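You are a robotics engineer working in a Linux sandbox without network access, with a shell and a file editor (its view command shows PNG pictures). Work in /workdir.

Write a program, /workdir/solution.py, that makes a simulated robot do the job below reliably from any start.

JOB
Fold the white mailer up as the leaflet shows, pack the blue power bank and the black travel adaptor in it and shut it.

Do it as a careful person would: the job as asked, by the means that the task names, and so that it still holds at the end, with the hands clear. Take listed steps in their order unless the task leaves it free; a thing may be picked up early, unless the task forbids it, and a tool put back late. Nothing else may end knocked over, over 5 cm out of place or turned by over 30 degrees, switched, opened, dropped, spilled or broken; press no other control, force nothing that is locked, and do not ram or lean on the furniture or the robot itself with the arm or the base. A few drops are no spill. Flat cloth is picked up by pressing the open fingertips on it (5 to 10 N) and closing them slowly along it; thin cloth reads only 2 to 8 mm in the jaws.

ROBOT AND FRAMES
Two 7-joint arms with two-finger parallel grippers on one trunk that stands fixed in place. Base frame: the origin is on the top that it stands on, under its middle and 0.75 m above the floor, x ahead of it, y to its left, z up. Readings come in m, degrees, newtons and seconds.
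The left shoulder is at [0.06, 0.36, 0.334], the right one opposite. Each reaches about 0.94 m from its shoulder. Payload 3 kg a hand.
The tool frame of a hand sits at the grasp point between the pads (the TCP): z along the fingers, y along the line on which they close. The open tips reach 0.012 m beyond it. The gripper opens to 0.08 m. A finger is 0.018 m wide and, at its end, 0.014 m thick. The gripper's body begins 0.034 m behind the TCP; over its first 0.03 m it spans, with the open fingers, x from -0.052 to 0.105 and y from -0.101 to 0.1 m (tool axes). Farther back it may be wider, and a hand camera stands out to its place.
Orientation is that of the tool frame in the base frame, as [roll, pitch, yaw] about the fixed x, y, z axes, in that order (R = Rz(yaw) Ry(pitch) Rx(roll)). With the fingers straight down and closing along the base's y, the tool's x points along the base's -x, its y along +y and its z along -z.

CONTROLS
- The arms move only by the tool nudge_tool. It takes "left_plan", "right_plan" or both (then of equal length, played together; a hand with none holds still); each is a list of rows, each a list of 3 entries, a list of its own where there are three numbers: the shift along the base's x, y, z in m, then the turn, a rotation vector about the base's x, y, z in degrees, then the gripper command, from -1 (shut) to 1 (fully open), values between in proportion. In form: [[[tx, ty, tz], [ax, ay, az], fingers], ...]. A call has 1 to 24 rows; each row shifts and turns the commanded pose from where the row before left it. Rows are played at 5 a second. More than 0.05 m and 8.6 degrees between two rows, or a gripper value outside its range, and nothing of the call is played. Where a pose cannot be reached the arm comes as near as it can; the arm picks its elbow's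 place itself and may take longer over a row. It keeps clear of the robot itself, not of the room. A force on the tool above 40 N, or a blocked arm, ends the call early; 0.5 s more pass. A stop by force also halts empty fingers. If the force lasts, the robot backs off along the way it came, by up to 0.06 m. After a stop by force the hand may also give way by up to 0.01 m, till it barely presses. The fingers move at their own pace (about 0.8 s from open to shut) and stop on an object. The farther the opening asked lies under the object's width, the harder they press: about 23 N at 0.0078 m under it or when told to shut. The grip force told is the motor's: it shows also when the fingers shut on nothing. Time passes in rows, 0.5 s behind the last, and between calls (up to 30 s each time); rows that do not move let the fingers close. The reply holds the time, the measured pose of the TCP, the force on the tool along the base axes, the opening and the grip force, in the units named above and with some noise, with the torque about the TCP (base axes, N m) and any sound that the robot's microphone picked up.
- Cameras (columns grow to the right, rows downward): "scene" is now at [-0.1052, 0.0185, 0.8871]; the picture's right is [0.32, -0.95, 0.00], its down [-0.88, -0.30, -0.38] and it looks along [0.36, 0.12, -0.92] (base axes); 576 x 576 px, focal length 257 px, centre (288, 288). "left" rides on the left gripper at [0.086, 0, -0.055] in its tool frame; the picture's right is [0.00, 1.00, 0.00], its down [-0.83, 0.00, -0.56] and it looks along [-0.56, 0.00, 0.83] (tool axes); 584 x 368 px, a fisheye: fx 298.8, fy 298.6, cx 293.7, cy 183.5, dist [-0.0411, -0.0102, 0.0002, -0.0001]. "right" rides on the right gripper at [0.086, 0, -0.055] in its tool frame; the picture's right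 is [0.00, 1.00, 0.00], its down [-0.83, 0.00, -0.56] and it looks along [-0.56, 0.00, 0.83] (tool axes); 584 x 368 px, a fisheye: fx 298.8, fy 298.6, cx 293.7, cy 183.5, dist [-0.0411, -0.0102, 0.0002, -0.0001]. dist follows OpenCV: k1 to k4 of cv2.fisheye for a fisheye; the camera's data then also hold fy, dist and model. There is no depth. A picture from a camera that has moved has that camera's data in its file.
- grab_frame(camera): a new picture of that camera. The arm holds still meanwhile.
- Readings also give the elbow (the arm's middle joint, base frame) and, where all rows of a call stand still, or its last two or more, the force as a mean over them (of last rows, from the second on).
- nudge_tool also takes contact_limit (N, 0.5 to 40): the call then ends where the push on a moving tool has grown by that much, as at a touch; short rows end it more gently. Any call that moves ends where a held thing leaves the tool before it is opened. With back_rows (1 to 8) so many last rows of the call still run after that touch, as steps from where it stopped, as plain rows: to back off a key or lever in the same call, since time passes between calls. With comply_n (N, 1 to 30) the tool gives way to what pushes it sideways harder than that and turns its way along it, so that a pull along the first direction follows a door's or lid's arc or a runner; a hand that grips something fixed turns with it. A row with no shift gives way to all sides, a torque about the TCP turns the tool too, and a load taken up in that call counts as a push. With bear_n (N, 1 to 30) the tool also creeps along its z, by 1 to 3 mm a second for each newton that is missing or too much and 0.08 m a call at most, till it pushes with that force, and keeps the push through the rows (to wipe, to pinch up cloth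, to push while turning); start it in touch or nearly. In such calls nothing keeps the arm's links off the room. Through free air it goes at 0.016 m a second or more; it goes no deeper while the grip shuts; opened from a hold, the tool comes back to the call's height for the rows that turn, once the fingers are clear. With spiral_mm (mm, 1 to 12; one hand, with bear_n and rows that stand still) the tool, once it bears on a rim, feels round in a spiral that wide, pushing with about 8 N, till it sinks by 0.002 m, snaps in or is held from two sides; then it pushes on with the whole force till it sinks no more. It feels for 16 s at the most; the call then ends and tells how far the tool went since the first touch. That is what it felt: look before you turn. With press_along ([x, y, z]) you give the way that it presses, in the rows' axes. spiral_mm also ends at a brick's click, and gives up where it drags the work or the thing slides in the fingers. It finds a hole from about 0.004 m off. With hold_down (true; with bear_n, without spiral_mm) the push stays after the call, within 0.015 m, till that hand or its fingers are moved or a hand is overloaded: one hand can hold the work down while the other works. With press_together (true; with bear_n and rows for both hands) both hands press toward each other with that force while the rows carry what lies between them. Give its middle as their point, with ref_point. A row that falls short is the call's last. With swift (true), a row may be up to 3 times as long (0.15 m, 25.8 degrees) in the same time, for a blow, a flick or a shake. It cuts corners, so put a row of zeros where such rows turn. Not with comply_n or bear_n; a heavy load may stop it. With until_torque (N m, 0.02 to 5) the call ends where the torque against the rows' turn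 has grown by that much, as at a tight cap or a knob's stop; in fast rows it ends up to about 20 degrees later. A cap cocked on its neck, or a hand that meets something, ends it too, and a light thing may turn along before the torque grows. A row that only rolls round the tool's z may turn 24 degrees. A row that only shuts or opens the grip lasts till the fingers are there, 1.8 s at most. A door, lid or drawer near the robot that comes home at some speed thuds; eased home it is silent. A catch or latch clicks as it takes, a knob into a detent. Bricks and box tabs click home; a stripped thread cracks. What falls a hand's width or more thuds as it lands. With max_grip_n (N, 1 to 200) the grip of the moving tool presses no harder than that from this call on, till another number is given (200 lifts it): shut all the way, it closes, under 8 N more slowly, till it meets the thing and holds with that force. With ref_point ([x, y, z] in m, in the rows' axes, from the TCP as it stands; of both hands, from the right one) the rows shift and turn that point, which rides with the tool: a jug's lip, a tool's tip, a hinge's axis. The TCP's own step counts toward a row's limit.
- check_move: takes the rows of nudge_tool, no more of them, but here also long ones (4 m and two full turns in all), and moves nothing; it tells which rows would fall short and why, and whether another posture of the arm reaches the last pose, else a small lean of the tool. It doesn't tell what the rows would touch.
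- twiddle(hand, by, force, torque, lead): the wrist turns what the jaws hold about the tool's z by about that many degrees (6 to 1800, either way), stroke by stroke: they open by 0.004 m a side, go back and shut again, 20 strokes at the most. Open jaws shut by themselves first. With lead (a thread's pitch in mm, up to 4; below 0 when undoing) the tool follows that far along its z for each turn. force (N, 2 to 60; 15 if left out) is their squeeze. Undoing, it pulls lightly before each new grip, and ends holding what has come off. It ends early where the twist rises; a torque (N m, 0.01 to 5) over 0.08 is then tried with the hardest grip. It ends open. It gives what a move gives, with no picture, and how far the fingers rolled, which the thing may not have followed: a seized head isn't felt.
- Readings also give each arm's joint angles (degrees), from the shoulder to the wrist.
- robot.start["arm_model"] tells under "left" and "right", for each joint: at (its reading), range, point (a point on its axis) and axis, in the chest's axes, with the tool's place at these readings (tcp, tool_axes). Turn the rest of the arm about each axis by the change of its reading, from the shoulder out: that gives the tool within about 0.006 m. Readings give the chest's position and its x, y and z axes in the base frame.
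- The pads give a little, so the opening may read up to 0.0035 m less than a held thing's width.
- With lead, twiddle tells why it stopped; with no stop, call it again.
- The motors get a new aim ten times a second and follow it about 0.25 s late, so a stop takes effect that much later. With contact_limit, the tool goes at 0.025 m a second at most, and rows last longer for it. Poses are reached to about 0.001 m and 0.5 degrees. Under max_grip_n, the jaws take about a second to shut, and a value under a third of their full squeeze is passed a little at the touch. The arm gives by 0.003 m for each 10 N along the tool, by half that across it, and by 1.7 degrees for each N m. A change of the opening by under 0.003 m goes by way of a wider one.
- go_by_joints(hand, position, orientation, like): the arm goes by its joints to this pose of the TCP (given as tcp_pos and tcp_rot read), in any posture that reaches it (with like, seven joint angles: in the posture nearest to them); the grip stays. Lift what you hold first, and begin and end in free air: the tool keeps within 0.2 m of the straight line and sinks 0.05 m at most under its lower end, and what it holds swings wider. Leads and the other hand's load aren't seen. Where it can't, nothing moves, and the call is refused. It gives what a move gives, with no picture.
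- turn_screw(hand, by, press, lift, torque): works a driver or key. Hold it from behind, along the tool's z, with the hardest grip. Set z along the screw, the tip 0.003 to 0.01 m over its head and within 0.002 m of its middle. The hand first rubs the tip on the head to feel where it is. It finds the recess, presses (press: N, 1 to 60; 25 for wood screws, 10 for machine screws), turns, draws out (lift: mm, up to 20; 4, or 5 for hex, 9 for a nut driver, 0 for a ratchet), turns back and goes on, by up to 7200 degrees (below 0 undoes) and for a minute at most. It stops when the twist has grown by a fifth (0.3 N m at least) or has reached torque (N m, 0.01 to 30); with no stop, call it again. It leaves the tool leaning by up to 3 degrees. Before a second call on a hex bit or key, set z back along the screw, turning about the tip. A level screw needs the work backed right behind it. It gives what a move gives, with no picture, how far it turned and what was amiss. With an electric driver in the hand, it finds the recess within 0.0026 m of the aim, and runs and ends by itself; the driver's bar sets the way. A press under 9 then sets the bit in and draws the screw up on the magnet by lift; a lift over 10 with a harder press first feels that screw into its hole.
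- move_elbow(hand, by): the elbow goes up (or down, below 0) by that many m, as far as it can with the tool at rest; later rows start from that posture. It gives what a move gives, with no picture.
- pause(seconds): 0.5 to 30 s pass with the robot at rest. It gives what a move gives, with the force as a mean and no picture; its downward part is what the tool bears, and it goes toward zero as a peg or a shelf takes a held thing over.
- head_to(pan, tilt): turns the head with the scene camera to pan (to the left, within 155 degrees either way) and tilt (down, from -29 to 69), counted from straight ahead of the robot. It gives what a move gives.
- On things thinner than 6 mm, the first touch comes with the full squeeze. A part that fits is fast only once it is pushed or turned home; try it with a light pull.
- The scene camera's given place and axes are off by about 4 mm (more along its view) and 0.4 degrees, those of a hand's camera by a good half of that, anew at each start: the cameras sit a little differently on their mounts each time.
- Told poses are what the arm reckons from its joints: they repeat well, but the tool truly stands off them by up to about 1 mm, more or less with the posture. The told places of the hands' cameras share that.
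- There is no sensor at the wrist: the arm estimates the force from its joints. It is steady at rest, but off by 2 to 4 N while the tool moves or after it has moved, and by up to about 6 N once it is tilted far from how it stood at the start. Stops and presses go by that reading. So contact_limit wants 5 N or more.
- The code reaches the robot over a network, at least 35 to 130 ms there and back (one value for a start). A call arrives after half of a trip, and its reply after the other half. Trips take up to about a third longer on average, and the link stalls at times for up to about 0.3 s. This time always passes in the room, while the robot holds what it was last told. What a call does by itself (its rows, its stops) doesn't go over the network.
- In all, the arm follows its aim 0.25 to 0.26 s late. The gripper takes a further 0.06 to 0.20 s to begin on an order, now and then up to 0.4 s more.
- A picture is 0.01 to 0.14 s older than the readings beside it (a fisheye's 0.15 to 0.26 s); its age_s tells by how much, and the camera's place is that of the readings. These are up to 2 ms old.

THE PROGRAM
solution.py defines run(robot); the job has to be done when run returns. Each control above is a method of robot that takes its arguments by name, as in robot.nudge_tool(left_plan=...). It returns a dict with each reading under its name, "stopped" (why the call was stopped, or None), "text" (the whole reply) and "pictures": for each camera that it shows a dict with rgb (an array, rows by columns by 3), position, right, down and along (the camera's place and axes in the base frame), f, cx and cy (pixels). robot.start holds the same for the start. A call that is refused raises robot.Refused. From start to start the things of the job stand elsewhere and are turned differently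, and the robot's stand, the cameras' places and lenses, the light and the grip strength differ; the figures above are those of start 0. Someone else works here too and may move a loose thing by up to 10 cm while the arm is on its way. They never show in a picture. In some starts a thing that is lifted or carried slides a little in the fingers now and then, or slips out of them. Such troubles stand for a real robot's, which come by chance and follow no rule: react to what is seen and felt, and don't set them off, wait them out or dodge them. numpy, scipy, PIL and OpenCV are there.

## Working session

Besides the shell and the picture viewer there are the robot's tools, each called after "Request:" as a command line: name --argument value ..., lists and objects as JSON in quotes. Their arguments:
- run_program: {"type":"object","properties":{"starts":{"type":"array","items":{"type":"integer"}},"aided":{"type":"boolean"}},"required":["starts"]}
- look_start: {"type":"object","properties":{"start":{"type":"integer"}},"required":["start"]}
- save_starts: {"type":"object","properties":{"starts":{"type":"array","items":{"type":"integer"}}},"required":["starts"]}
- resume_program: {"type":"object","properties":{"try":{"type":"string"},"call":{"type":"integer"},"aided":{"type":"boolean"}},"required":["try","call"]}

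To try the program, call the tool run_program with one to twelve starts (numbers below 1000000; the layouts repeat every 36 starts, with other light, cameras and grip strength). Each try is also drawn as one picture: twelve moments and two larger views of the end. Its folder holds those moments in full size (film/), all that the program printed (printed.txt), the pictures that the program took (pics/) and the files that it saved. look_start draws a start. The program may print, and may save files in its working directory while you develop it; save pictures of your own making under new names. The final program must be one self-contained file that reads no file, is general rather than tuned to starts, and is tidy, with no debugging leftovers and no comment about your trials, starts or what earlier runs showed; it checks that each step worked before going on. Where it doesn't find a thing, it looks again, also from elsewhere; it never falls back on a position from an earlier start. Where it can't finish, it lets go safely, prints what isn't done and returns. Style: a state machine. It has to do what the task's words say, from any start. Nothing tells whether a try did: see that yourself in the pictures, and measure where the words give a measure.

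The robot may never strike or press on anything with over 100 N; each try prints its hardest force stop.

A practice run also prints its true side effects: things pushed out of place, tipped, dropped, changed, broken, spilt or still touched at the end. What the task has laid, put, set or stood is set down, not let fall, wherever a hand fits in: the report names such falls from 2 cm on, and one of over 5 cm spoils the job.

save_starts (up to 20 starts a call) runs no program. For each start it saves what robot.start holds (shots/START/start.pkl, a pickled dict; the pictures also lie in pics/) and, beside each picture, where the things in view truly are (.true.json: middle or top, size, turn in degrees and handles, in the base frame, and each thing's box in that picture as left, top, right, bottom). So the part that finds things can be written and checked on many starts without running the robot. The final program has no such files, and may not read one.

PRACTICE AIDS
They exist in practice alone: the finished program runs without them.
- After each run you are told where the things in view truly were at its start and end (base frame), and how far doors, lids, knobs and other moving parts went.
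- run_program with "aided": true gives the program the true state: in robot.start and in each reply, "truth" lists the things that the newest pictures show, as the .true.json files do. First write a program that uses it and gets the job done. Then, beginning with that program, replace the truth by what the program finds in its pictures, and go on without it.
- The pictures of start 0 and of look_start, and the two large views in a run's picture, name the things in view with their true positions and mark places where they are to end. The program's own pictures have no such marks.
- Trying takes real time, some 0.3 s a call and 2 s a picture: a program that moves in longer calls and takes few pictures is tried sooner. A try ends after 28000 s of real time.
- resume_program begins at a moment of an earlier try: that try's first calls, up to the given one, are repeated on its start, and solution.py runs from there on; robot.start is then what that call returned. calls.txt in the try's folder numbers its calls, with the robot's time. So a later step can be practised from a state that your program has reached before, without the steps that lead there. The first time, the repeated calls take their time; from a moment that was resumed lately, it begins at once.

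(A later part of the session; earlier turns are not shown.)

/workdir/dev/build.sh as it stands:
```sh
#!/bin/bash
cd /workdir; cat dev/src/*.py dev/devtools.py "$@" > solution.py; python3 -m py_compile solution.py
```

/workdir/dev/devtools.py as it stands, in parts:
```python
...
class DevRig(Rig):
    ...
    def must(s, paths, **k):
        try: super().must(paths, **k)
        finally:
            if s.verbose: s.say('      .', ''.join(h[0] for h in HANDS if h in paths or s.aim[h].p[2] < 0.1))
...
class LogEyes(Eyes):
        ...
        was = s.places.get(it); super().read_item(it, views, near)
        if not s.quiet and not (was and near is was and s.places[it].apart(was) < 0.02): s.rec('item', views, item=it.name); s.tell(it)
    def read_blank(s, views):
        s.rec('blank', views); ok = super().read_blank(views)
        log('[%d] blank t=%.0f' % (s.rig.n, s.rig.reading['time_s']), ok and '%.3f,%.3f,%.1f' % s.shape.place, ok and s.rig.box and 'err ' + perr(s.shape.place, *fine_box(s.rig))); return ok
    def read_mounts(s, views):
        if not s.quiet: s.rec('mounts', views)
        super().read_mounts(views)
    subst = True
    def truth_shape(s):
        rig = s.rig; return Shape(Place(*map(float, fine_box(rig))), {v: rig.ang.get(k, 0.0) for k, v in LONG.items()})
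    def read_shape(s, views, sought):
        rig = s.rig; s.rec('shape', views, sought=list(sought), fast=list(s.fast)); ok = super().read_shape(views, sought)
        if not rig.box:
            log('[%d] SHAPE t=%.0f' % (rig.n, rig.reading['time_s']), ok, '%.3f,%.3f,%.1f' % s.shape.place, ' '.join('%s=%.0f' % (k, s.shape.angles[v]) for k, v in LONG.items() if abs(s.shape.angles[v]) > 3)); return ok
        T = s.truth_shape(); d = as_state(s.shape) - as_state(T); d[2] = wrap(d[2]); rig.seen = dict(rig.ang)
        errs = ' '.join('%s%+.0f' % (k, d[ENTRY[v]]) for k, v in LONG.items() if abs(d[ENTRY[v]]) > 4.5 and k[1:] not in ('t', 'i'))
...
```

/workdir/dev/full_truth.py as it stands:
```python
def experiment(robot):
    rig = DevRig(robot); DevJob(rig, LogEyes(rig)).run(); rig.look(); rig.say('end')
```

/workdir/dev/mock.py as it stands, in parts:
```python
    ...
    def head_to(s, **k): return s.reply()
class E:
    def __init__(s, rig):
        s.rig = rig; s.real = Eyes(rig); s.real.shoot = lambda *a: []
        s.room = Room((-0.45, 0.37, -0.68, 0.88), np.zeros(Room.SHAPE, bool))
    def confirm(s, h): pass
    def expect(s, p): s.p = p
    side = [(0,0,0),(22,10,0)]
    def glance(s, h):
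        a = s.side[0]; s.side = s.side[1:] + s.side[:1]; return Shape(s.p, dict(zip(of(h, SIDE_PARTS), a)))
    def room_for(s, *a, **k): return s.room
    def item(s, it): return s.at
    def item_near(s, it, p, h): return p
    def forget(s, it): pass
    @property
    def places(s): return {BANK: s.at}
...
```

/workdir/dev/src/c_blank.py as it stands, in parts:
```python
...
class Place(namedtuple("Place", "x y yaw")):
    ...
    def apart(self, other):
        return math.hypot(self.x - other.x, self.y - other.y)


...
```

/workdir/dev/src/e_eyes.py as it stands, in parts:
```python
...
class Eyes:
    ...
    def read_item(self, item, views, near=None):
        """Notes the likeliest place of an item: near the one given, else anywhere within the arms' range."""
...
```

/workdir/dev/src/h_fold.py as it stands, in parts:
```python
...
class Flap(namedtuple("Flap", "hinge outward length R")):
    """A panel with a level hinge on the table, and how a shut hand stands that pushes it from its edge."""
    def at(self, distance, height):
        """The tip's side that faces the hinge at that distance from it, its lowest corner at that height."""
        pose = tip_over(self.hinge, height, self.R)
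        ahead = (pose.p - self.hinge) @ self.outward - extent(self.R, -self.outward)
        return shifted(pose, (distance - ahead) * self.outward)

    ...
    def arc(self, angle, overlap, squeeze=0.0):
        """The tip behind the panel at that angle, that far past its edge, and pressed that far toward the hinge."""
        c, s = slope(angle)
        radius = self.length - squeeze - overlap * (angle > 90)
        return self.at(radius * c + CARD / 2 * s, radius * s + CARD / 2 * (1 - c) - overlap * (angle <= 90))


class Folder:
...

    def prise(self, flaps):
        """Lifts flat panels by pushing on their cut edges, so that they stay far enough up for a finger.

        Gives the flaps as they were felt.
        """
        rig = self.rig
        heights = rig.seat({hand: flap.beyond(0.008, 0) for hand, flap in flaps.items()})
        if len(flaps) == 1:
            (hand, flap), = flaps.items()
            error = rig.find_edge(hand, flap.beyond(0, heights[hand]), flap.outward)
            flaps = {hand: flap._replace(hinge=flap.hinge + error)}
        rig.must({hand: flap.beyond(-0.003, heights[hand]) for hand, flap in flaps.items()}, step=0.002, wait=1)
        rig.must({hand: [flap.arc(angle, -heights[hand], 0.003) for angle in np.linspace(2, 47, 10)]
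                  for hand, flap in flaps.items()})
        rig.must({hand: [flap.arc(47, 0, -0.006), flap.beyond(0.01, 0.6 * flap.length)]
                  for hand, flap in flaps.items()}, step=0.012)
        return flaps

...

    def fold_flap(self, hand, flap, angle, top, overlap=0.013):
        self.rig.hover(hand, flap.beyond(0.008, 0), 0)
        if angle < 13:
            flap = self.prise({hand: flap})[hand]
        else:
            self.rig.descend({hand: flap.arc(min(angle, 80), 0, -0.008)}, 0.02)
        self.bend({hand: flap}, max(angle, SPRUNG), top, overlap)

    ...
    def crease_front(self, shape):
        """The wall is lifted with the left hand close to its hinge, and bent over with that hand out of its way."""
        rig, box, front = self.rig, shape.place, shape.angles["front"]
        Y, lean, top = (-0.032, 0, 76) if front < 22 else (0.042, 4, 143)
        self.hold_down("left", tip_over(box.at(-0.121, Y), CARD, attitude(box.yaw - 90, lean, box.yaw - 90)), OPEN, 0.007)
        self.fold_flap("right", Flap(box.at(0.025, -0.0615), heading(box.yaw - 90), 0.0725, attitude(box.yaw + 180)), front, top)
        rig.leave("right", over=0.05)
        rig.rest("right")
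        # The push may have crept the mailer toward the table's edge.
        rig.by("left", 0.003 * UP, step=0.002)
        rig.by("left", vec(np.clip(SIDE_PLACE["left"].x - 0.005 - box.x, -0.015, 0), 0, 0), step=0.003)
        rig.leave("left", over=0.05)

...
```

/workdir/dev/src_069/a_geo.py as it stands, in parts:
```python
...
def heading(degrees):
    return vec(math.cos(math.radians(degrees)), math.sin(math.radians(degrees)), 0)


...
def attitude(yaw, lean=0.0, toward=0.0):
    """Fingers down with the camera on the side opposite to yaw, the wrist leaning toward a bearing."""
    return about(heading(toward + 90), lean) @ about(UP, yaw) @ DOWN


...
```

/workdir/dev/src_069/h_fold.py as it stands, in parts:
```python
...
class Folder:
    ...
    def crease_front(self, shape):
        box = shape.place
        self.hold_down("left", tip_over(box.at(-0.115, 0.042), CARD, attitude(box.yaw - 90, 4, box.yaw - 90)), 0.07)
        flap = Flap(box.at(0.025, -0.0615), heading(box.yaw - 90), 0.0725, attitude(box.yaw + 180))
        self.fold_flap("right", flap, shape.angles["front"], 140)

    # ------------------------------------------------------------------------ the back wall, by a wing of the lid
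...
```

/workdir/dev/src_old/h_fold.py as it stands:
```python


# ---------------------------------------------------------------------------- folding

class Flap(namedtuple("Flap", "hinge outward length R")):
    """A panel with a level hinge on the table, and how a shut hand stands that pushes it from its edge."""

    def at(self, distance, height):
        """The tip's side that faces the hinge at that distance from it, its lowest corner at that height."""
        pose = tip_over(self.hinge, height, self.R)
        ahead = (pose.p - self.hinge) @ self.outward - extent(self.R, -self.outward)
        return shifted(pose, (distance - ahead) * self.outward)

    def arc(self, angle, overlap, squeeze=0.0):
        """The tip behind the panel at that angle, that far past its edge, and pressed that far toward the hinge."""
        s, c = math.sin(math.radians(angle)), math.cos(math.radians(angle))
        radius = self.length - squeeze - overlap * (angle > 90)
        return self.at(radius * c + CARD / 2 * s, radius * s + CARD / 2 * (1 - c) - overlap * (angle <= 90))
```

```bash
cd /workdir; cut -c1-200 runs/075_start57/log.txt
```

```text
[287]       . t=539 | l [264,81,15] F[-1,1,20] g80 | r [140,-65,16] F[1,-1,0] g0 | box 296,-40,-90 B=67 L=-74 lw=86
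   [288] nudge_tool stopped in row 5 (right hand): the force on the tool passed its limit at 40 N (the readings are from after the 
[290]       . t=545 | l [264,81,15] F[-4,2,22] g80 | r [140,-64,12] F[-2,0,11] g0 | box 295,-40,-90 B=67 L=-74 lw=86
[291]       . t=546 | l [264,81,15] F[-3,2,22] g80 | r [140,-65,13] F[0,-1,1] g0 | box 295,-40,-90 B=67 L=-74 lw=86
   [292] nudge_tool stopped in row 11 (right hand): the force on the tool changed by as much as was asked; the commanded pose now  
height {'right': np.float64(0.000600000000000003)} error [ 0.001 -0.    -0.   ]
[294]       . t=552 | l [264,81,15] F[1,3,22] g80 | r [150,-64,13] F[-7,-1,4] g0 | box 297,-40,-90 B=66 L=-74 lw=86
[295]       . t=554 | l [265,81,15] F[0,-1,21] g80 | r [171,-66,62] F[-8,-6,3] g0 | box 300,-40,-89 B=66 F=42 L=-74 lw=86
[296]       . t=556 | l [265,80,15] F[0,0,21] g80 | r [138,-64,56] F[0,-1,2] g0 | box 299,-41,-89 B=66 F=15 L=-74 lw=86
[296]   prise t=556 | box 299,-41,-89 B=66 F=15 L=-74 lw=86
[297]       . t=557 | l [265,80,15] F[0,0,20] g80 | r [143,-64,23] F[-2,-1,2] g0 | box 299,-41,-89 B=66 F=15 L=-74 lw=86
[298]       . t=560 | l [265,80,15] F[1,0,20] g80 | r [200,-64,73] F[-9,-1,5] g0 | box 299,-41,-89 B=66 F=70 lfe=-10 lw=86
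[300]       . t=565 | l [265,80,15] F[0,0,20] g80 | r [154,-63,31] F[1,-1,2] g0 | box 299,-41,-89 B=66 F=37 L=-74 lw=86
[300]   bend t=565 | box 299,-41,-89 B=66 F=37 L=-74 lw=86
[305] end t=573 | l [254,82,200] F[-1,-1,-1] g80 | r [420,-360,260] F[0,-2,0] g0 | box 292,-41,-89 B=64 F=37 L=-75 lw=86 rw=87
```

```bash
cd /workdir; python3 dev/prise_x.py 072_start57 279 0.0 0.002 10
```

```text
279
```

Request:
resume_program --try "072_start57" --call 279 --aided true

```text
start 57: the program ran to its end; ended at 570 s after 24 calls; force stops 0; side effects: none; picture: runs/076_start57/film.png
truly, at the start (base frame, m): white mailer middle [0.139, 0.166, 0.002], turned 121.0 degrees; blue power bank middle [0.155, -0.131, 0.011], turned -120.0 degrees; white mailer inside top [0.136, 0.164, 0.003], turned 121.0 degrees; black travel adaptor middle [0.148, 0.607, 0.013], turned -19.0 degrees; folded teal t-shirt middle [-0.055, 0.848, 0.031], turned 91.0 degrees; folded teal t-shirt middle [-0.063, 0.843, 0.01], turned 89.0 degrees; white mailer left front ear middle [0.283, 0.114, 0.002], turned to -0.0 degrees (shut 90.0, open 0.0); white mailer left inner wall middle [0.247, -0.014, 0.002], turned to 0.0 degrees (shut 90.0, open 0.0); white mailer left wall top middle [0.226, 0.02, 0.002], turned to 0.0 degrees (shut 90.0, open 0.0); white mailer left outer wall middle [0.206, 0.054, 0.002], turned to 0.0 degrees (shut 90.0, open 0.0); white mailer front wall middle [0.223, 0.216, 0.002], turned to 0.0 degrees (shut 90.0, open 0.0)
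truly, at the end (base frame, m): white mailer middle [0.292, -0.041, 0.002], turned -89.0 degrees; blue power bank middle [0.2, 0.742, 0.011], turned -20.0 degrees; white mailer inside top [0.296, -0.04, 0.003], turned -89.0 degrees; black travel adaptor middle [0.148, 0.607, 0.013], turned -19.0 degrees; white mailer left front ear middle [0.2, 0.075, 0.022], turned to -1.0 degrees (shut 90.0, open 0.0); white mailer left back ear middle [0.367, 0.079, 0.033], turned to -0.6 degrees (shut 90.0, open 0.0); white mailer left outer wall middle [0.29, 0.089, 0.002], turned to -0.0 degrees (shut 90.0, open 0.0); white mailer left wall top middle [0.289, 0.129, 0.002], turned to 0.1 degrees (shut 90.0, open 0.0); white mailer left inner wall middle [0.288, 0.169, 0.002], turned to 0.0 degrees (shut 90.0, open 0.0); white mailer front wall middle [0.202, -0.042, 0.023], turned to 36.9 degrees (shut 90.0, open 0.0); white mailer left lid wing middle [0.448, 0.046, 0.083], turned to 86.3 degrees (shut 90.0, open 0.0); white mailer back wall middle [0.37, -0.039, 0.035], turned to 64.2 degrees (shut 90.0, open 0.0); white mailer lid middle [0.445, -0.037, 0.056], turned to -75.0 degrees (shut 90.0, open 0.0); white mailer right lid wing middle [0.452, -0.121, 0.083], turned to 86.7 degrees (shut 90.0, open 0.0); white mailer right front ear middle [0.205, -0.16, 0.023], turned to 0.3 degrees (shut 90.0, open 0.0); white mailer right inner wall middle [0.297, -0.25, 0.002], turned to -0.0 degrees (shut 90.0, open 0.0)
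truly, parts that move: white mailer left front ear turns from 90 (shut) to 0 (open) degrees: -0 at the start, -7.8 to 1 on the way, -1 at the end; white mailer left inner wall turns from 90 (shut) to 0 (open) degrees: 0 at the start, 0 to 0 on the way, 0 at the end; white mailer left wall top turns from 90 (shut) to 0 (open) degrees: 0 at the start, 0 to 0.1 on the way, 0.1 at the end; white mailer left outer wall turns from 90 (shut) to 0 (open) degrees: 0 at the start, 0 to 0.2 on the way, -0 at the end; white mailer front wall turns from 90 (shut) to 0 (open) degrees: 0 at the start, 0 to 70.1 on the way, 36.9 at the end; white mailer right lid wing turns from 90 (shut) to 0 (open) degrees: 87.1 at the start, 86.7 to 87.1 on the way, 86.7 at the end; white mailer left lid wing turns from 90 (shut) to 0 (open) degrees: 86.4 at the start, 86.3 to 86.4 on the way, 86.3 at the end; white mailer right back ear turns from 90 (shut) to 0 (open) degrees: -0.6 at the start, -0.6 to -0.6 on the way, -0.6 at the end
```

```bash
cd /workdir; cut -c1-200 runs/076_start57/log.txt; for k in 46 48; do echo "--- $k"; awk '/== right_side/{p=1} /== left_side/{p=0} p' runs/072_start$k/log.txt | grep -vE '^\[[0-9]*\]       \.' | sed -E 's/L=-?[0-9]+ //; s/[lr]w=[0-9]+//g; s/T=[0-9]+ //; s/l[fb]e=[0-9]+ //g' | cut -c1-170; done
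```

```text
[287]       . t=539 | l [264,81,15] F[-2,1,20] g80 | r [139,-65,15] F[1,-1,1] g0 | box 296,-40,-90 B=67 L=-74 lw=86
[288]       . t=541 | l [264,81,15] F[-2,1,19] g80 | r [139,-65,12] F[0,-4,12] g0 | box 296,-40,-90 B=67 L=-74 lw=86
[289]       . t=542 | l [264,81,15] F[-2,1,20] g80 | r [139,-65,14] F[0,-1,2] g0 | box 296,-40,-90 B=67 L=-74 lw=86
   [290] nudge_tool stopped in row 12 (right hand): the force on the tool changed by as much as was asked; the commanded pose now  
height {'right': np.float64(0.000600000000000003)} error [ 0.0015 -0.     -0.    ]
[292]       . t=548 | l [265,81,15] F[-1,3,22] g80 | r [150,-65,13] F[-7,-3,3] g0 | box 297,-40,-90 B=67 L=-74 lw=86
[293]       . t=551 | l [266,81,15] F[2,2,22] g80 | r [172,-66,62] F[-8,-5,2] g0 | box 300,-40,-89 B=67 F=42 L=-74 lw=86
[294]       . t=552 | l [266,81,15] F[2,1,22] g80 | r [139,-65,56] F[-1,-1,1] g0 | box 300,-40,-89 B=67 F=15 L=-74 lw=86
[294]   prise t=552 | box 300,-40,-89 B=67 F=15 L=-74 lw=86
[295]       . t=553 | l [266,81,15] F[1,1,22] g80 | r [144,-65,23] F[-1,-1,3] g0 | box 300,-40,-89 B=67 F=15 L=-74 lw=86
[296]       . t=556 | l [266,80,15] F[1,0,21] g80 | r [201,-64,73] F[-8,-3,7] g0 | box 300,-40,-89 B=67 F=70 lfe=-8 lw=86
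[298]       . t=562 | l [266,80,15] F[0,1,22] g80 | r [156,-64,31] F[0,-2,2] g0 | box 300,-40,-89 B=67 F=37 L=-74 lw=86
[298]   bend t=562 | box 300,-40,-89 B=67 F=37 L=-74 lw=86
[303] end t=570 | l [255,82,199] F[0,-3,1] g80 | r [420,-360,260] F[0,-2,1] g0 | box 292,-41,-89 B=64 F=37 L=-75 lw=86 rw=87
--- 46
== right_side [506] t=939
[518]   gather_ears t=956 | box 300,70,-86 B=90 F=89  rbe=88 rfe=85 
[522] SHAPE2 0.88 err 1.0,0.5,-0.2  t=959 | box 300,70,-86 B=90 F=89  rbe=88 rfe=85 
   [524] nudge_tool stopped in row 5 (right hand): the force on the tool passed its limit at 40 N (the readings are from after the 
   [528] nudge_tool stopped in row 10 (right hand): the force on the tool changed by as much as was asked; the commanded pose now  
[535]   lift_side t=990 | box 301,73,-86 B=90 F=89  rbe=88 rfe=85 rt=10 
[539] SHAPE2 0.93 err 1.3,0.3,-0.1 rfe-5 ro-29 PERR t=992 | box 301,73,-86 B=90 F=89  rbe=88 rfe=85 ro=51 rt=10 
[548]   roll_side t=1012 | box 301,73,-86 B=90 F=89  rbe=90 rfe=90 ri=9 ro=90 rt=98 
[584]   squeeze_side t=1064 | box 302,72,-86 tilt(1, 0.002) B=90 F=90  rbe=88 rfe=87 ri=61 rt=53 
== right_side [585] t=1066
[592] SHAPE3 0.91 err 0.8,0.2,-0.0  t=1073 | box 302,72,-86 B=69 F=80  rbe=88 rfe=85 ri=60 ro=50 rt=53 
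[600]   take_front t=1084 | box 304,72,-86 B=66 F=90 rbe=88 rfe=86 ri=60 ro=49 rt=53
[603]   drop_front t=1088 | box 293,75,-90 B=64 F=80 rbe=88 rfe=85 ri=60 ro=49 rt=53 
== right_side [603] t=1088
[610] SHAPE3 0.89 err 0.9,0.4,-0.2 rfe+6 t=1094 | box 293,75,-90 B=64 F=80  rbe=88 rfe=85 ri=60 ro=49 rt=53 
[622]   gather_ears t=1111 | box 304,70,-84 B=86 F=88  rbe=88 rfe=85 ri=60
[626] SHAPE2 0.87 err 0.9,-0.0,0.0 rfe+6 t=1114 | box 304,69,-85 B=86 F=88  rbe=88 rfe=85 ri=60 ro=49 rt=53 
[634]   catch_side t=1126 | box 304,69,-85 B=86 F=88  rbe=89 rfe=89 ri=61 ro=89 rt=53 
   [641] nudge_tool stopped in row 4 (right hand): the held thing left the tool; the commanded pose is now the measured one 
   [648] nudge_tool  heard: click, click
[651]   squeeze_side t=1150 | box 304,70,-85 B=87 F=88  rbe=90 ri=100 ro=90 rt=80 
== right_side [652] t=1152
[659] SHAPE3 0.90 err 0.4,0.2,-0.3  t=1160 | box 304,69,-85 B=87 F=88  rbe=90 rfe=90 ri=100 ro=90 rt=80 
--- 48
== right_side [413] t=735
[425]   gather_ears t=752 | box 296,72,-89 B=88 F=88  rbe=88 rfe=85 
[429] SHAPE2 0.85 err -0.7,0.2,0.2 rfe-5 rbe-5 t=755 | box 296,72,-89 B=88 F=88  rbe=88 rfe=85 
   [433] nudge_tool stopped in row 11 (right hand): the force on the tool changed by as much as was asked; the commanded pose now  
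[440]   lift_side t=782 | box 296,76,-89 B=89 F=87  rbe=88 rfe=85 rt=9
[444] SHAPE2 0.89 err -0.6,0.6,0.1 rfe-6 rbe-6 ro-29 PERR t=784 | box 297,76,-89 B=89 F=87  rbe=88 rfe=85 ro=51 rt=9 
[453]   roll_side t=805 | box 297,76,-89 B=89 F=87  rbe=90 rfe=90 ri=9 ro=90 rt=98 
   [457] nudge_tool stopped in row 4 (right hand): the held thing left the tool; the commanded pose is now the measured one 
[491]   squeeze_side t=857 | box 297,73,-89 tilt(2, 0.004) B=90 F=88 lo=2  rbe=88 ri=59 rt=55 
== right_side [492] t=859
[499] SHAPE3 0.83 err 0.1,-0.2,0.5  t=866 | box 297,73,-89 B=69 F=80  rbe=88 rfe=85 ri=58 ro=50 rt=54 
[511]   gather_ears t=883 | box 300,71,-87 B=90 F=90  rbe=88 rfe=87 ri=58
[515] SHAPE2 0.84 err 1.1,5.1,-0.7  t=886 | box 300,71,-87 B=90 F=90  rbe=88 rfe=87 ri=58 ro=50 rt=54 
[523]   catch_side t=898 | box 300,72,-87 tilt(1, 0.003) B=90 F=90  rbe=90 rfe=90 ri=60 ro=90 rt=54 
   [529] nudge_tool stopped in row 4 (right hand): the held thing left the tool; the commanded pose is now the measured one 
   [536] nudge_tool  heard: click, click
[539]   squeeze_side t=923 | box 300,76,-87 B=91 F=90  ri=100 ro=90 rt=80 
== right_side [540] t=924
[547] SHAPE3 0.81 err 0.7,-0.2,0.7 L+5 T+7 t=932 | box 300,76,-87 B=91 F=90  rbe=90 rfe=90 ri=100 ro=90 rt=80 
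```

```bash
cd /workdir; python3 - <<'E'
def sub(f,a,b):
    s=open(f).read(); assert s.count(a)==1,(f,a,s.count(a)); open(f,'w').write(s.replace(a,b))
f='dev/src/h_fold.py'
sub(f,'''    def prise(self, flaps):
        """Lifts flat panels by pushing on their cut edges, so that they stay far enough up for a finger.

        Gives the flaps as they were felt.
''','''    def prise(self, flaps, give=0.0):
        """Lifts flat panels by pushing on their cut edges, so that they stay far enough up for a finger.

        The push follows the mailer as far as that may give way. Gives the flaps as they were felt.
''')
sub(f,'''        rig.must({hand: [flap.arc(angle, -heights[hand], 0.003) for angle in np.linspace(2, 47, 10)]
                  for hand, flap in flaps.items()})''','''        rig.must({hand: [flap.arc(angle, -heights[hand], 0.003 + give * min(1, angle / 20)) for angle in np.linspace(2, 47, 10)]
                  for hand, flap in flaps.items()})''')
sub(f,'''angle, top, overlap=0.013):''','''angle, top, overlap=0.013, give=0.0):''')
sub(f,'''self.prise({hand: flap})[hand]''','''self.prise({hand: flap}, give)[hand]''')
sub(f,'''        self.fold_flap("right", Flap(box.at(0.025, -0.0615), heading(box.yaw - 90), 0.0725, attitude(box.yaw + 180)), front, top)
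''','''        flap = Flap(box.at(0.025, -0.0615), heading(box.yaw - 90), 0.0725, attitude(box.yaw + 180))
        self.fold_flap("right", flap, front, top, give=0.002)
''')
E
f(){ awk '/roll_side t/{c++} c==1{print} /squeeze_side t/{if(c==1)exit}' runs/072_start$1/log.txt | sed -E 's/L=-?[0-9]+ //; s/[lr]w=[0-9]+//g; s/T=[0-9]+ //; s/[lr][fb]e=[0-9]+ //g; s/ +\. t=[0-9]+//' | cut -c1-150; }; echo 48; f 48 | head -24; echo 46; f 46 | head -16; echo 52; f 52;  echo 45; f 45
```

```text
48
[453]   roll_side t=805 | box 297,76,-89 B=89 F=87  ri=9 ro=90 rt=98 
[454] | l [296,165,72] F[0,0,16] g0 | r [301,5,46] F[-1,2,4] g48 | box 297,76,-89 B=89 F=87  ri=37 ro=90 rt=100 
[455] | l [296,165,72] F[0,0,16] g0 | r [301,1,45] F[-1,3,2] g40 | box 297,76,-89 B=89 F=87  ri=44 ro=90 rt=99 
[456] | l [296,165,72] F[0,-1,15] g0 | r [301,-3,46] F[-1,1,4] g33 | box 297,76,-89 B=89 F=87  ri=52 ro=90 rt=99 
   [457] nudge_tool stopped in row 4 (right hand): the held thing left the tool; the commanded pose is now the measured one 
[459] | l [296,165,72] F[1,1,15] g0 | r [302,-7,45] F[0,3,3] g24 | box 297,75,-89 B=90 F=88  ri=61 ro=90 rt=99 
[460] | l [296,166,72] F[1,1,15] g0 | r [302,-8,45] F[0,5,0] g23 | box 297,75,-89 B=90 F=88  ri=65 ro=89 rt=98 
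[461] | l [297,165,72] F[0,1,16] g0 | r [301,-10,48] F[0,5,0] g20 | box 296,74,-89 B=90 F=88  ri=77 ro=89 rt=88 
[462] | l [297,166,72] F[1,1,16] g0 | r [301,-12,49] F[-1,4,0] g17 | box 296,74,-89 tilt(1, 0.003) B=89 F=88  ri=88 ro=89 rt=81 
[463] | l [297,166,73] F[1,2,16] g0 | r [302,-13,51] F[-1,2,0] g15 | box 297,74,-89 tilt(1, 0.003) B=89 F=88 lo=2  ri=96 ro=89 rt=75 
[464] | l [297,165,73] F[1,1,16] g0 | r [302,-13,51] F[-2,1,0] g15 | box 297,74,-89 tilt(1, 0.003) B=89 F=88  ri=98 ro=89 rt=74 
[465] | l [297,165,73] F[1,1,16] g0 | r [302,-13,50] F[-2,-3,1] g14 | box 297,74,-89 tilt(1, 0.003) B=89 F=88  ri=99 ro=90 rt=74 
[471] | l [297,166,72] F[2,2,16] g0 | r [302,-13,51] F[-1,3,-1] g15 | box 296,73,-89 tilt(2, 0.005) B=89 F=88 lo=2  ri=99 ro=89 rt=74 
[472] | l [297,166,72] F[1,2,16] g0 | r [302,-13,51] F[-1,-3,0] g14 | box 296,73,-89 tilt(2, 0.005) B=89 F=88 lo=2  ri=101 ro=90 rt=73 
[478] | l [297,166,72] F[0,2,16] g0 | r [302,-13,51] F[0,0,-1] g16 | box 296,73,-89 tilt(1, 0.003) B=89 F=88  ri=94 ro=89 rt=76 
[479] | l [297,166,72] F[0,2,16] g0 | r [302,-14,52] F[0,-4,1] g12 | box 296,73,-89 tilt(1, 0.003) B=89 F=88  ri=104 ro=90 rt=70 
[483] | l [297,166,72] F[0,4,17] g0 | r [302,-12,50] F[0,2,-1] g16 | box 297,73,-89 tilt(2, 0.004) B=90 F=88 lo=2  ri=96 ro=89 rt=76 
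[484] | l [297,166,72] F[0,3,17] g0 | r [302,-13,50] F[0,-2,0] g15 | box 297,73,-89 tilt(2, 0.004) B=90 F=88 lo=2  ri=97 ro=90 rt=75 
[491] | l [296,165,72] F[-1,0,16] g0 | r [301,-12,199] F[0,1,1] g31 | box 297,73,-89 tilt(2, 0.004) B=90 F=88 lo=2  ri=59 rt=55 
[491]   squeeze_side t=857 | box 297,73,-89 tilt(2, 0.004) B=90 F=88 lo=2  ri=59 rt=55 
46
[548]   roll_side t=1012 | box 301,73,-86 B=90 F=89  ri=9 ro=90 rt=98 
[549] | l [296,165,72] F[0,-1,15] g0 | r [309,2,46] F[2,1,4] g48 | box 301,73,-86 B=90 F=89  ri=38 ro=90 rt=99 
[550] | l [296,165,72] F[0,0,15] g0 | r [309,-1,46] F[0,4,1] g40 | box 301,73,-86 B=90 F=89  ri=44 ro=90 rt=99 
[551] | l [296,165,72] F[0,0,15] g0 | r [310,-6,46] F[1,2,0] g30 | box 301,73,-86 B=90 F=89  ri=53 ro=90 rt=99 
[552] | l [296,164,72] F[0,0,14] g0 | r [310,-9,45] F[1,3,-2] g24 | box 301,74,-86 B=90 F=89  ri=63 ro=90 rt=98 
[553] | l [296,165,72] F[0,1,14] g0 | r [310,-10,46] F[1,4,-2] g22 | box 301,74,-86 B=90 F=89  ri=68 ro=89 rt=95 
[554] | l [296,165,72] F[0,1,15] g0 | r [310,-12,48] F[3,4,-2] g18 | box 301,73,-86 tilt(1, 0.002) B=90 F=89  ri=83 ro=89 rt=84 
[555] | l [296,165,72] F[0,2,15] g0 | r [310,-14,50] F[3,0,-2] g13 | box 301,73,-86 tilt(1, 0.002) B=90 F=89  ri=102 ro=90 rt=72 
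[556] | l [296,165,72] F[0,2,15] g0 | r [310,-15,51] F[3,1,-2] g10 | box 301,73,-86 tilt(1, 0.003) B=91 F=89  ri=108 ro=90 rt=70 
[557] | l [297,164,72] F[-1,0,14] g0 | r [310,-15,52] F[2,1,-2] g14 | box 301,73,-86 B=91 F=89  ri=108 ro=90 rt=70 
[558] | l [297,165,72] F[0,1,15] g0 | r [310,-15,52] F[3,-3,0] g10 | box 301,74,-86 B=90 F=89  ri=109 ro=90 rt=69 
[564] | l [297,165,72] F[1,2,15] g0 | r [310,-14,51] F[2,2,-2] g15 | box 301,73,-86 tilt(1, 0.003) B=91 F=89  ri=103 ro=90 rt=71 
[565] | l [297,165,72] F[2,2,17] g0 | r [310,-15,52] F[2,-1,0] g12 | box 301,72,-86 tilt(1, 0.004) B=90 F=89 lo=2  ri=105 ro=90 rt=70 
[571] | l [297,164,72] F[1,-1,16] g0 | r [310,-15,51] F[0,0,0] g14 | box 302,72,-86 tilt(1, 0.003) B=91 F=89 lo=2  ri=105 ro=90 rt=70 
[572] | l [297,165,72] F[2,1,18] g0 | r [310,-16,51] F[1,-5,0] g10 | box 302,72,-86 tilt(1, 0.003) B=90 F=90 lo=2  ri=110 ro=90 rt=69 
[576] | l [297,165,72] F[3,0,17] g0 | r [310,-15,51] F[2,0,-2] g14 | box 302,72,-86 B=90 F=90  ri=98 ro=89 rt=74 
52
[488]   roll_side t=922 | box 302,74,-86 B=88 F=88  ri=9 ro=90 rt=98 
[489] | l [296,166,72] F[-1,0,15] g0 | r [311,5,46] F[0,0,2] g48 | box 302,74,-86 B=88 F=88  ri=37 ro=90 rt=100 
[490] | l [297,166,72] F[0,0,15] g0 | r [311,0,46] F[0,0,2] g40 | box 302,75,-86 B=88 F=88  ri=43 ro=90 rt=100 
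[491] | l [297,166,72] F[0,0,15] g0 | r [311,-3,45] F[0,2,0] g32 | box 302,76,-86 B=88 F=88  ri=52 ro=90 rt=100 
[492] | l [297,166,72] F[-1,0,15] g0 | r [311,-7,45] F[0,3,2] g25 | box 302,76,-87 B=88 F=88  ri=62 ro=90 rt=99 
[493] | l [297,166,72] F[-1,0,15] g0 | r [311,-9,46] F[-4,2,1] g21 | box 302,75,-86 B=88 F=88  ri=70 ro=89 rt=94 
[494] | l [297,166,72] F[-1,1,15] g0 | r [312,-10,48] F[-1,3,0] g17 | box 303,75,-86 tilt(1, 0.002) B=88 F=88  ri=87 ro=89 rt=82 
[495] | l [297,166,72] F[-2,1,14] g0 | r [312,-12,50] F[0,-1,-1] g13 | box 302,75,-86 tilt(1, 0.003) B=88 F=89  ri=102 ro=90 rt=72 
[496] | l [297,166,72] F[-2,1,14] g0 | r [312,-14,51] F[1,-2,0] g10 | box 302,75,-86 tilt(1, 0.003) B=88 F=89  ri=109 ro=90 rt=69 
[497] | l [297,166,72] F[-2,-1,14] g0 | r [312,-14,51] F[1,0,0] g14 | box 302,75,-86 B=88 F=89  ri=109 ro=90 rt=69 
[498] | l [297,166,72] F[-1,0,14] g0 | r [312,-13,51] F[0,-4,1] g9 | box 302,76,-86 B=88 F=89  ri=111 ro=90 rt=69 
[501] | l [297,166,72] F[-1,0,14] g0 | r [312,-12,51] F[0,2,-1] g14 | box 302,76,-86 B=88 F=89  ri=103 ro=90 rt=71 
[502] | l [297,166,72] F[-1,0,14] g0 | r [312,-13,52] F[0,-2,1] g12 | box 303,75,-86 B=88 F=89  ri=106 ro=90 rt=70 
[508] | l [297,166,72] F[-1,-1,13] g0 | r [312,-13,51] F[0,1,-2] g14 | box 302,75,-87 tilt(1, 0.003) B=88 F=89  ri=105 ro=90 rt=70 
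[509] | l [297,166,72] F[-1,0,13] g0 | r [311,-14,51] F[-1,-3,0] g9 | box 302,75,-87 tilt(1, 0.002) B=88 F=89  ri=102 ro=90 rt=78 
   [512] nudge_tool  heard: click, click
[513] | l [297,166,72] F[-1,0,13] g0 | r [311,-13,51] F[0,0,0] g14 | box 302,75,-86 B=88 F=89  ri=100 ro=90 rt=80 
[515] | l [297,166,72] F[-1,0,13] g0 | r [311,-13,200] F[0,0,0] g30 | box 302,75,-86 B=88 F=89  ri=100 ro=90 rt=80 
[515]   squeeze_side t=963 | box 302,75,-86 B=88 F=89  ri=100 ro=90 rt=80 
45
[427]   roll_side t=756 | box 299,73,-87 B=89 F=87 ri=8 ro=90 rt=97 
[428] | l [296,164,73] F[0,0,16] g0 | r [307,3,46] F[-1,0,4] g48 | box 299,73,-87 B=89 F=87  ri=36 ro=90 rt=100
[429] | l [296,164,73] F[0,0,17] g0 | r [307,-1,46] F[0,2,2] g40 | box 299,73,-87 B=89 F=87  ri=43 ro=90 rt=100
[430] | l [296,164,73] F[1,0,16] g0 | r [307,-5,45] F[-2,3,3] g32 | box 299,74,-87 B=89 F=88  ri=53 ro=90 rt=99
   [431] nudge_tool stopped in row 4 (right hand): the held thing left the tool; the commanded pose is now the measured one 
[433] | l [297,164,73] F[1,-2,17] g0 | r [306,-10,45] F[0,6,3] g24 | box 299,74,-87 B=90 F=88  ri=62 ro=90 rt=99
[434] | l [297,164,73] F[0,-1,16] g0 | r [306,-10,46] F[-2,6,2] g22 | box 299,74,-87 B=90 F=88  ri=65 ro=89 rt=98
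[435] | l [296,165,72] F[1,-1,16] g0 | r [305,-13,48] F[-2,6,0] g18 | box 298,73,-87 tilt(1, 0.002) B=90 F=88  ri=82 ro=89 rt=85
[436] | l [296,165,72] F[0,-1,18] g0 | r [306,-14,50] F[0,5,0] g15 | box 299,72,-87 tilt(1, 0.003) B=90 F=88  ri=95 ro=89 rt=76
[437] | l [296,165,72] F[0,0,18] g0 | r [306,-17,51] F[-1,-1,1] g10 | box 299,72,-87 tilt(1, 0.003) B=90 F=88  ri=100 ro=90 rt=80
   [438] nudge_tool  heard: click, click
[438] | l [296,164,72] F[0,-2,18] g0 | r [306,-16,51] F[-1,1,2] g14 | box 299,72,-87 B=90 F=88  ri=99 ro=90 rt=80
[440] | l [296,164,72] F[0,-1,17] g0 | r [306,-16,200] F[0,1,1] g30 | box 299,72,-87 B=90 F=88  ri=99 rt=80 
[440]   squeeze_side t=778 | box 299,72,-87 B=90 F=88  ri=99 rt=80 
```

```bash
cd /workdir; python3 - <<'E'
import re
f='dev/src/i_job.py'; s=open(f).read()
for k,v in dict(clear=12,tuck=8,wings=12,back=6,front=14,left_ears=9,right_ears=9,right_side=12,left_side=9,pack=18,lid=12).items():
    s,n=re.subn(r'("%s": \("[^"]*", )\d+\)'%k, r'\g<1>%d)'%v, s); assert n==1
open(f,'w').write(s)
E
sed -i 's/^    subst = True/    subst = False/' dev/devtools.py; sed -i 's/ or any(abs(d\[ENTRY\[v\]\]) > 20 for k, v in LONG.items() if k\[1:\] not in (.t., .i.))/ or any(abs(d[ENTRY[v]]) > 20 for k, v in LONG.items() if k[1:] not in ("t", "i") and not (len(views) == 2 and k[1:] == "o"))/' dev/devtools.py; grep -n "subst\|bad = " dev/devtools.py | cut -c1-260; dev/build.sh dev/full_truth.py; python3 dev/mock.py 2>&1 | tail -8
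```

```text
82:    subst = False
91:        bad = not ok or np.linalg.norm(d[:2]) > 0.006 or abs(d[2]) > 3 or any(abs(d[ENTRY[v]]) > 20 for k, v in LONG.items() if k[1:] not in ("t", "i") and not (len(views) == 2 and k[1:] == "o"))
93:        if bad and s.subst: s.shape = T; return True
103:        return true if s.rig.box and s.subst and set(out) != set(true) else out
108:            if s.subst: return not ok
    e.at = at; go('aside%s' % (at,), H.put_aside, BANK); go('pack%s' % (at,), H.pack, BANK, PACK_PLACE, -0.026)
               ~~^^^^^^^^^^^^^^^^^^^^^^^^^^^^^^^^^^^^^^
  File "/workdir/dev/mock.py", line 54, in go
    try: f(*a)
         ~^^^^
  File "<string>", line 1491, in put_aside
  File "<string>", line 1420, in draw_out
AttributeError: 'E' object has no attribute 'doubt'
```

```bash
cd /workdir; sed -i 's/^class E:/class E:\n    def doubt(s, *a): pass/' dev/mock.py; sed -n '/^class E:/,+8p' dev/mock.py | cut -c1-200; python3 dev/mock.py 2>&1 | tail -8 | cut -c1-200; grep -n "def near" -A2 solution.py; grep -n "near=None" -B1 -A12 solution.py | head -30
```

```text
class E:
    def doubt(s, *a): pass
    def __init__(s, rig):
        s.rig = rig; s.real = Eyes(rig); s.real.shoot = lambda *a: []
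        s.room = Room((-0.45, 0.37, -0.68, 0.88), np.zeros(Room.SHAPE, bool))
    def confirm(s, h): pass
    def expect(s, p): s.p = p
    side = [(0,0,0),(22,10,0)]
    def glance(s, h):
asidePlace(x=0.03, y=0.7, yaw=41) t=26 0.137 0.168
packPlace(x=0.03, y=0.7, yaw=41) t=36 0.097 0.15
   trouble asidePlace(x=0.28, y=-0.6, yaw=10) the blue power bank is out of reach
asidePlace(x=0.28, y=-0.6, yaw=10) t=1 None 0.168
   trouble packPlace(x=0.28, y=-0.6, yaw=10) the blue power bank is out of reach
packPlace(x=0.28, y=-0.6, yaw=10) t=1 None 0.168
asidePlace(x=0.08, y=-0.15, yaw=-96) t=34 0.029 0.168
packPlace(x=0.08, y=-0.15, yaw=-96) t=34 0.029 0.168
1642:def near(place, goal, distance=0.012, angle=3.0):
1643-    return place.apart(goal) < distance and abs(wrap(place.yaw - goal.yaw)) < angle
1644-
1225-
1226:    def read_item(self, item, views, near=None):
1227-        """Notes the likeliest place of an item: near the one given, else anywhere within the arms' range."""
1228-        def plausible(place):
1229-            if near:
1230-                return place.apart(near) < 0.15
1231-            return place.x > -0.13 and all(place.apart(spot) > 0.03 for spot in self.doubted)
1232-
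1233-        place = next(filter(plausible, find_item(item, views, self.room)), None)
1234-        if place:
1235-            self.places[item] = place
1236-
1237-    def item(self, item):
1238-        """Where an item lies; it is searched for if that is not known."""
--
2357-        log('  item', it.name[:5], p and '%.3f,%.3f,%.0f' % p, t and p and 'err ' + perr(p, *t['centre'][:2], t['yaw'], it.ways), t and (t['centre'][2] > 0.015 or t['centre'][2] < 0.01 or t['tilt']) and t or '')
2358:    def read_item(s, it, views, near=None):
2359-        was = s.places.get(it); super().read_item(it, views, near)
2360-        if not s.quiet and not (was and near is was and s.places[it].apart(was) < 0.02): s.rec('item', views, item=it.name); s.tell(it)
2361-    def read_blank(s, views):
2362-        s.rec('blank', views); ok = super().read_blank(views)
2363-        log('[%d] blank t=%.0f' % (s.rig.n, s.rig.reading['time_s']), ok and '%.3f,%.3f,%.1f' % s.shape.place, ok and s.rig.box and 'err ' + perr(s.shape.place, *fine_box(s.rig))); return ok
2364-    def read_mounts(s, views):
2365-        if not s.quiet: s.rec('mounts', views)
2366-        super().read_mounts(views)
2367-    subst = False
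2368-    def truth_shape(s):
2369-        rig = s.rig; return Shape(Place(*map(float, fine_box(rig))), {v: rig.ang.get(k, 0.0) for k, v in LONG.items()})
2370-    def read_shape(s, views, sought):
```

```bash
cd /workdir; python3 - <<'E'
f='dev/src/e_eyes.py'; s=open(f).read()
s=s.replace('def read_item(self, item, views, near=None):','def read_item(self, item, views, known=None):').replace('''            if near:
                return place.apart(near) < 0.15''','''            if known:
                return place.apart(known) < 0.15''').replace('near the one given, else','near a known one, else')
open(f,'w').write(s)
E
grep -h "  table" runs/07[012]_start*/log.txt runs/06[5-9]_start*/log.txt 2>/dev/null | sort | uniq -c | head -30; ls runs | grep -E "start(1|37)$"; for d in runs/*_start37; do grep -m3 -E "table|item" $d/log.txt; done
```

```text
      3   table [-0.105  0.735 -0.575  0.975]
      4   table [-0.105  0.735 -0.585  0.965]
      1   table [-0.105  0.735 -0.985  0.565]
      3   table [-0.435  0.405 -0.465  1.085]
      1   table [-0.435  0.405 -0.525  1.025]
      2   table [-0.435  0.405 -0.565  0.985]
      3   table [-0.435  0.405 -0.575  0.975]
      2   table [-0.435  0.405 -0.665  0.885]
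      1   table [-0.435  0.405 -0.675  0.875]
      1   table [-0.445  0.395 -0.565  0.985]
      2   table [-0.445  0.395 -0.575  0.975]
      3   table [-0.485  0.355 -0.515  1.035]
002_start1
067_start1
069_start37
  table [-0.105  0.735 -0.985  0.565]
  item blue  0.065,0.132,85 err -0.0,0.2,-1.0 
  item black 0.221,-0.566,69 err -3.0,-1.7,1.0 
```

```bash
cd /workdir; dev/build.sh dev/full_truth.py; python3 dev/mock.py 2>&1 | grep -ciE "error|Traceback"
```

```text
0
```

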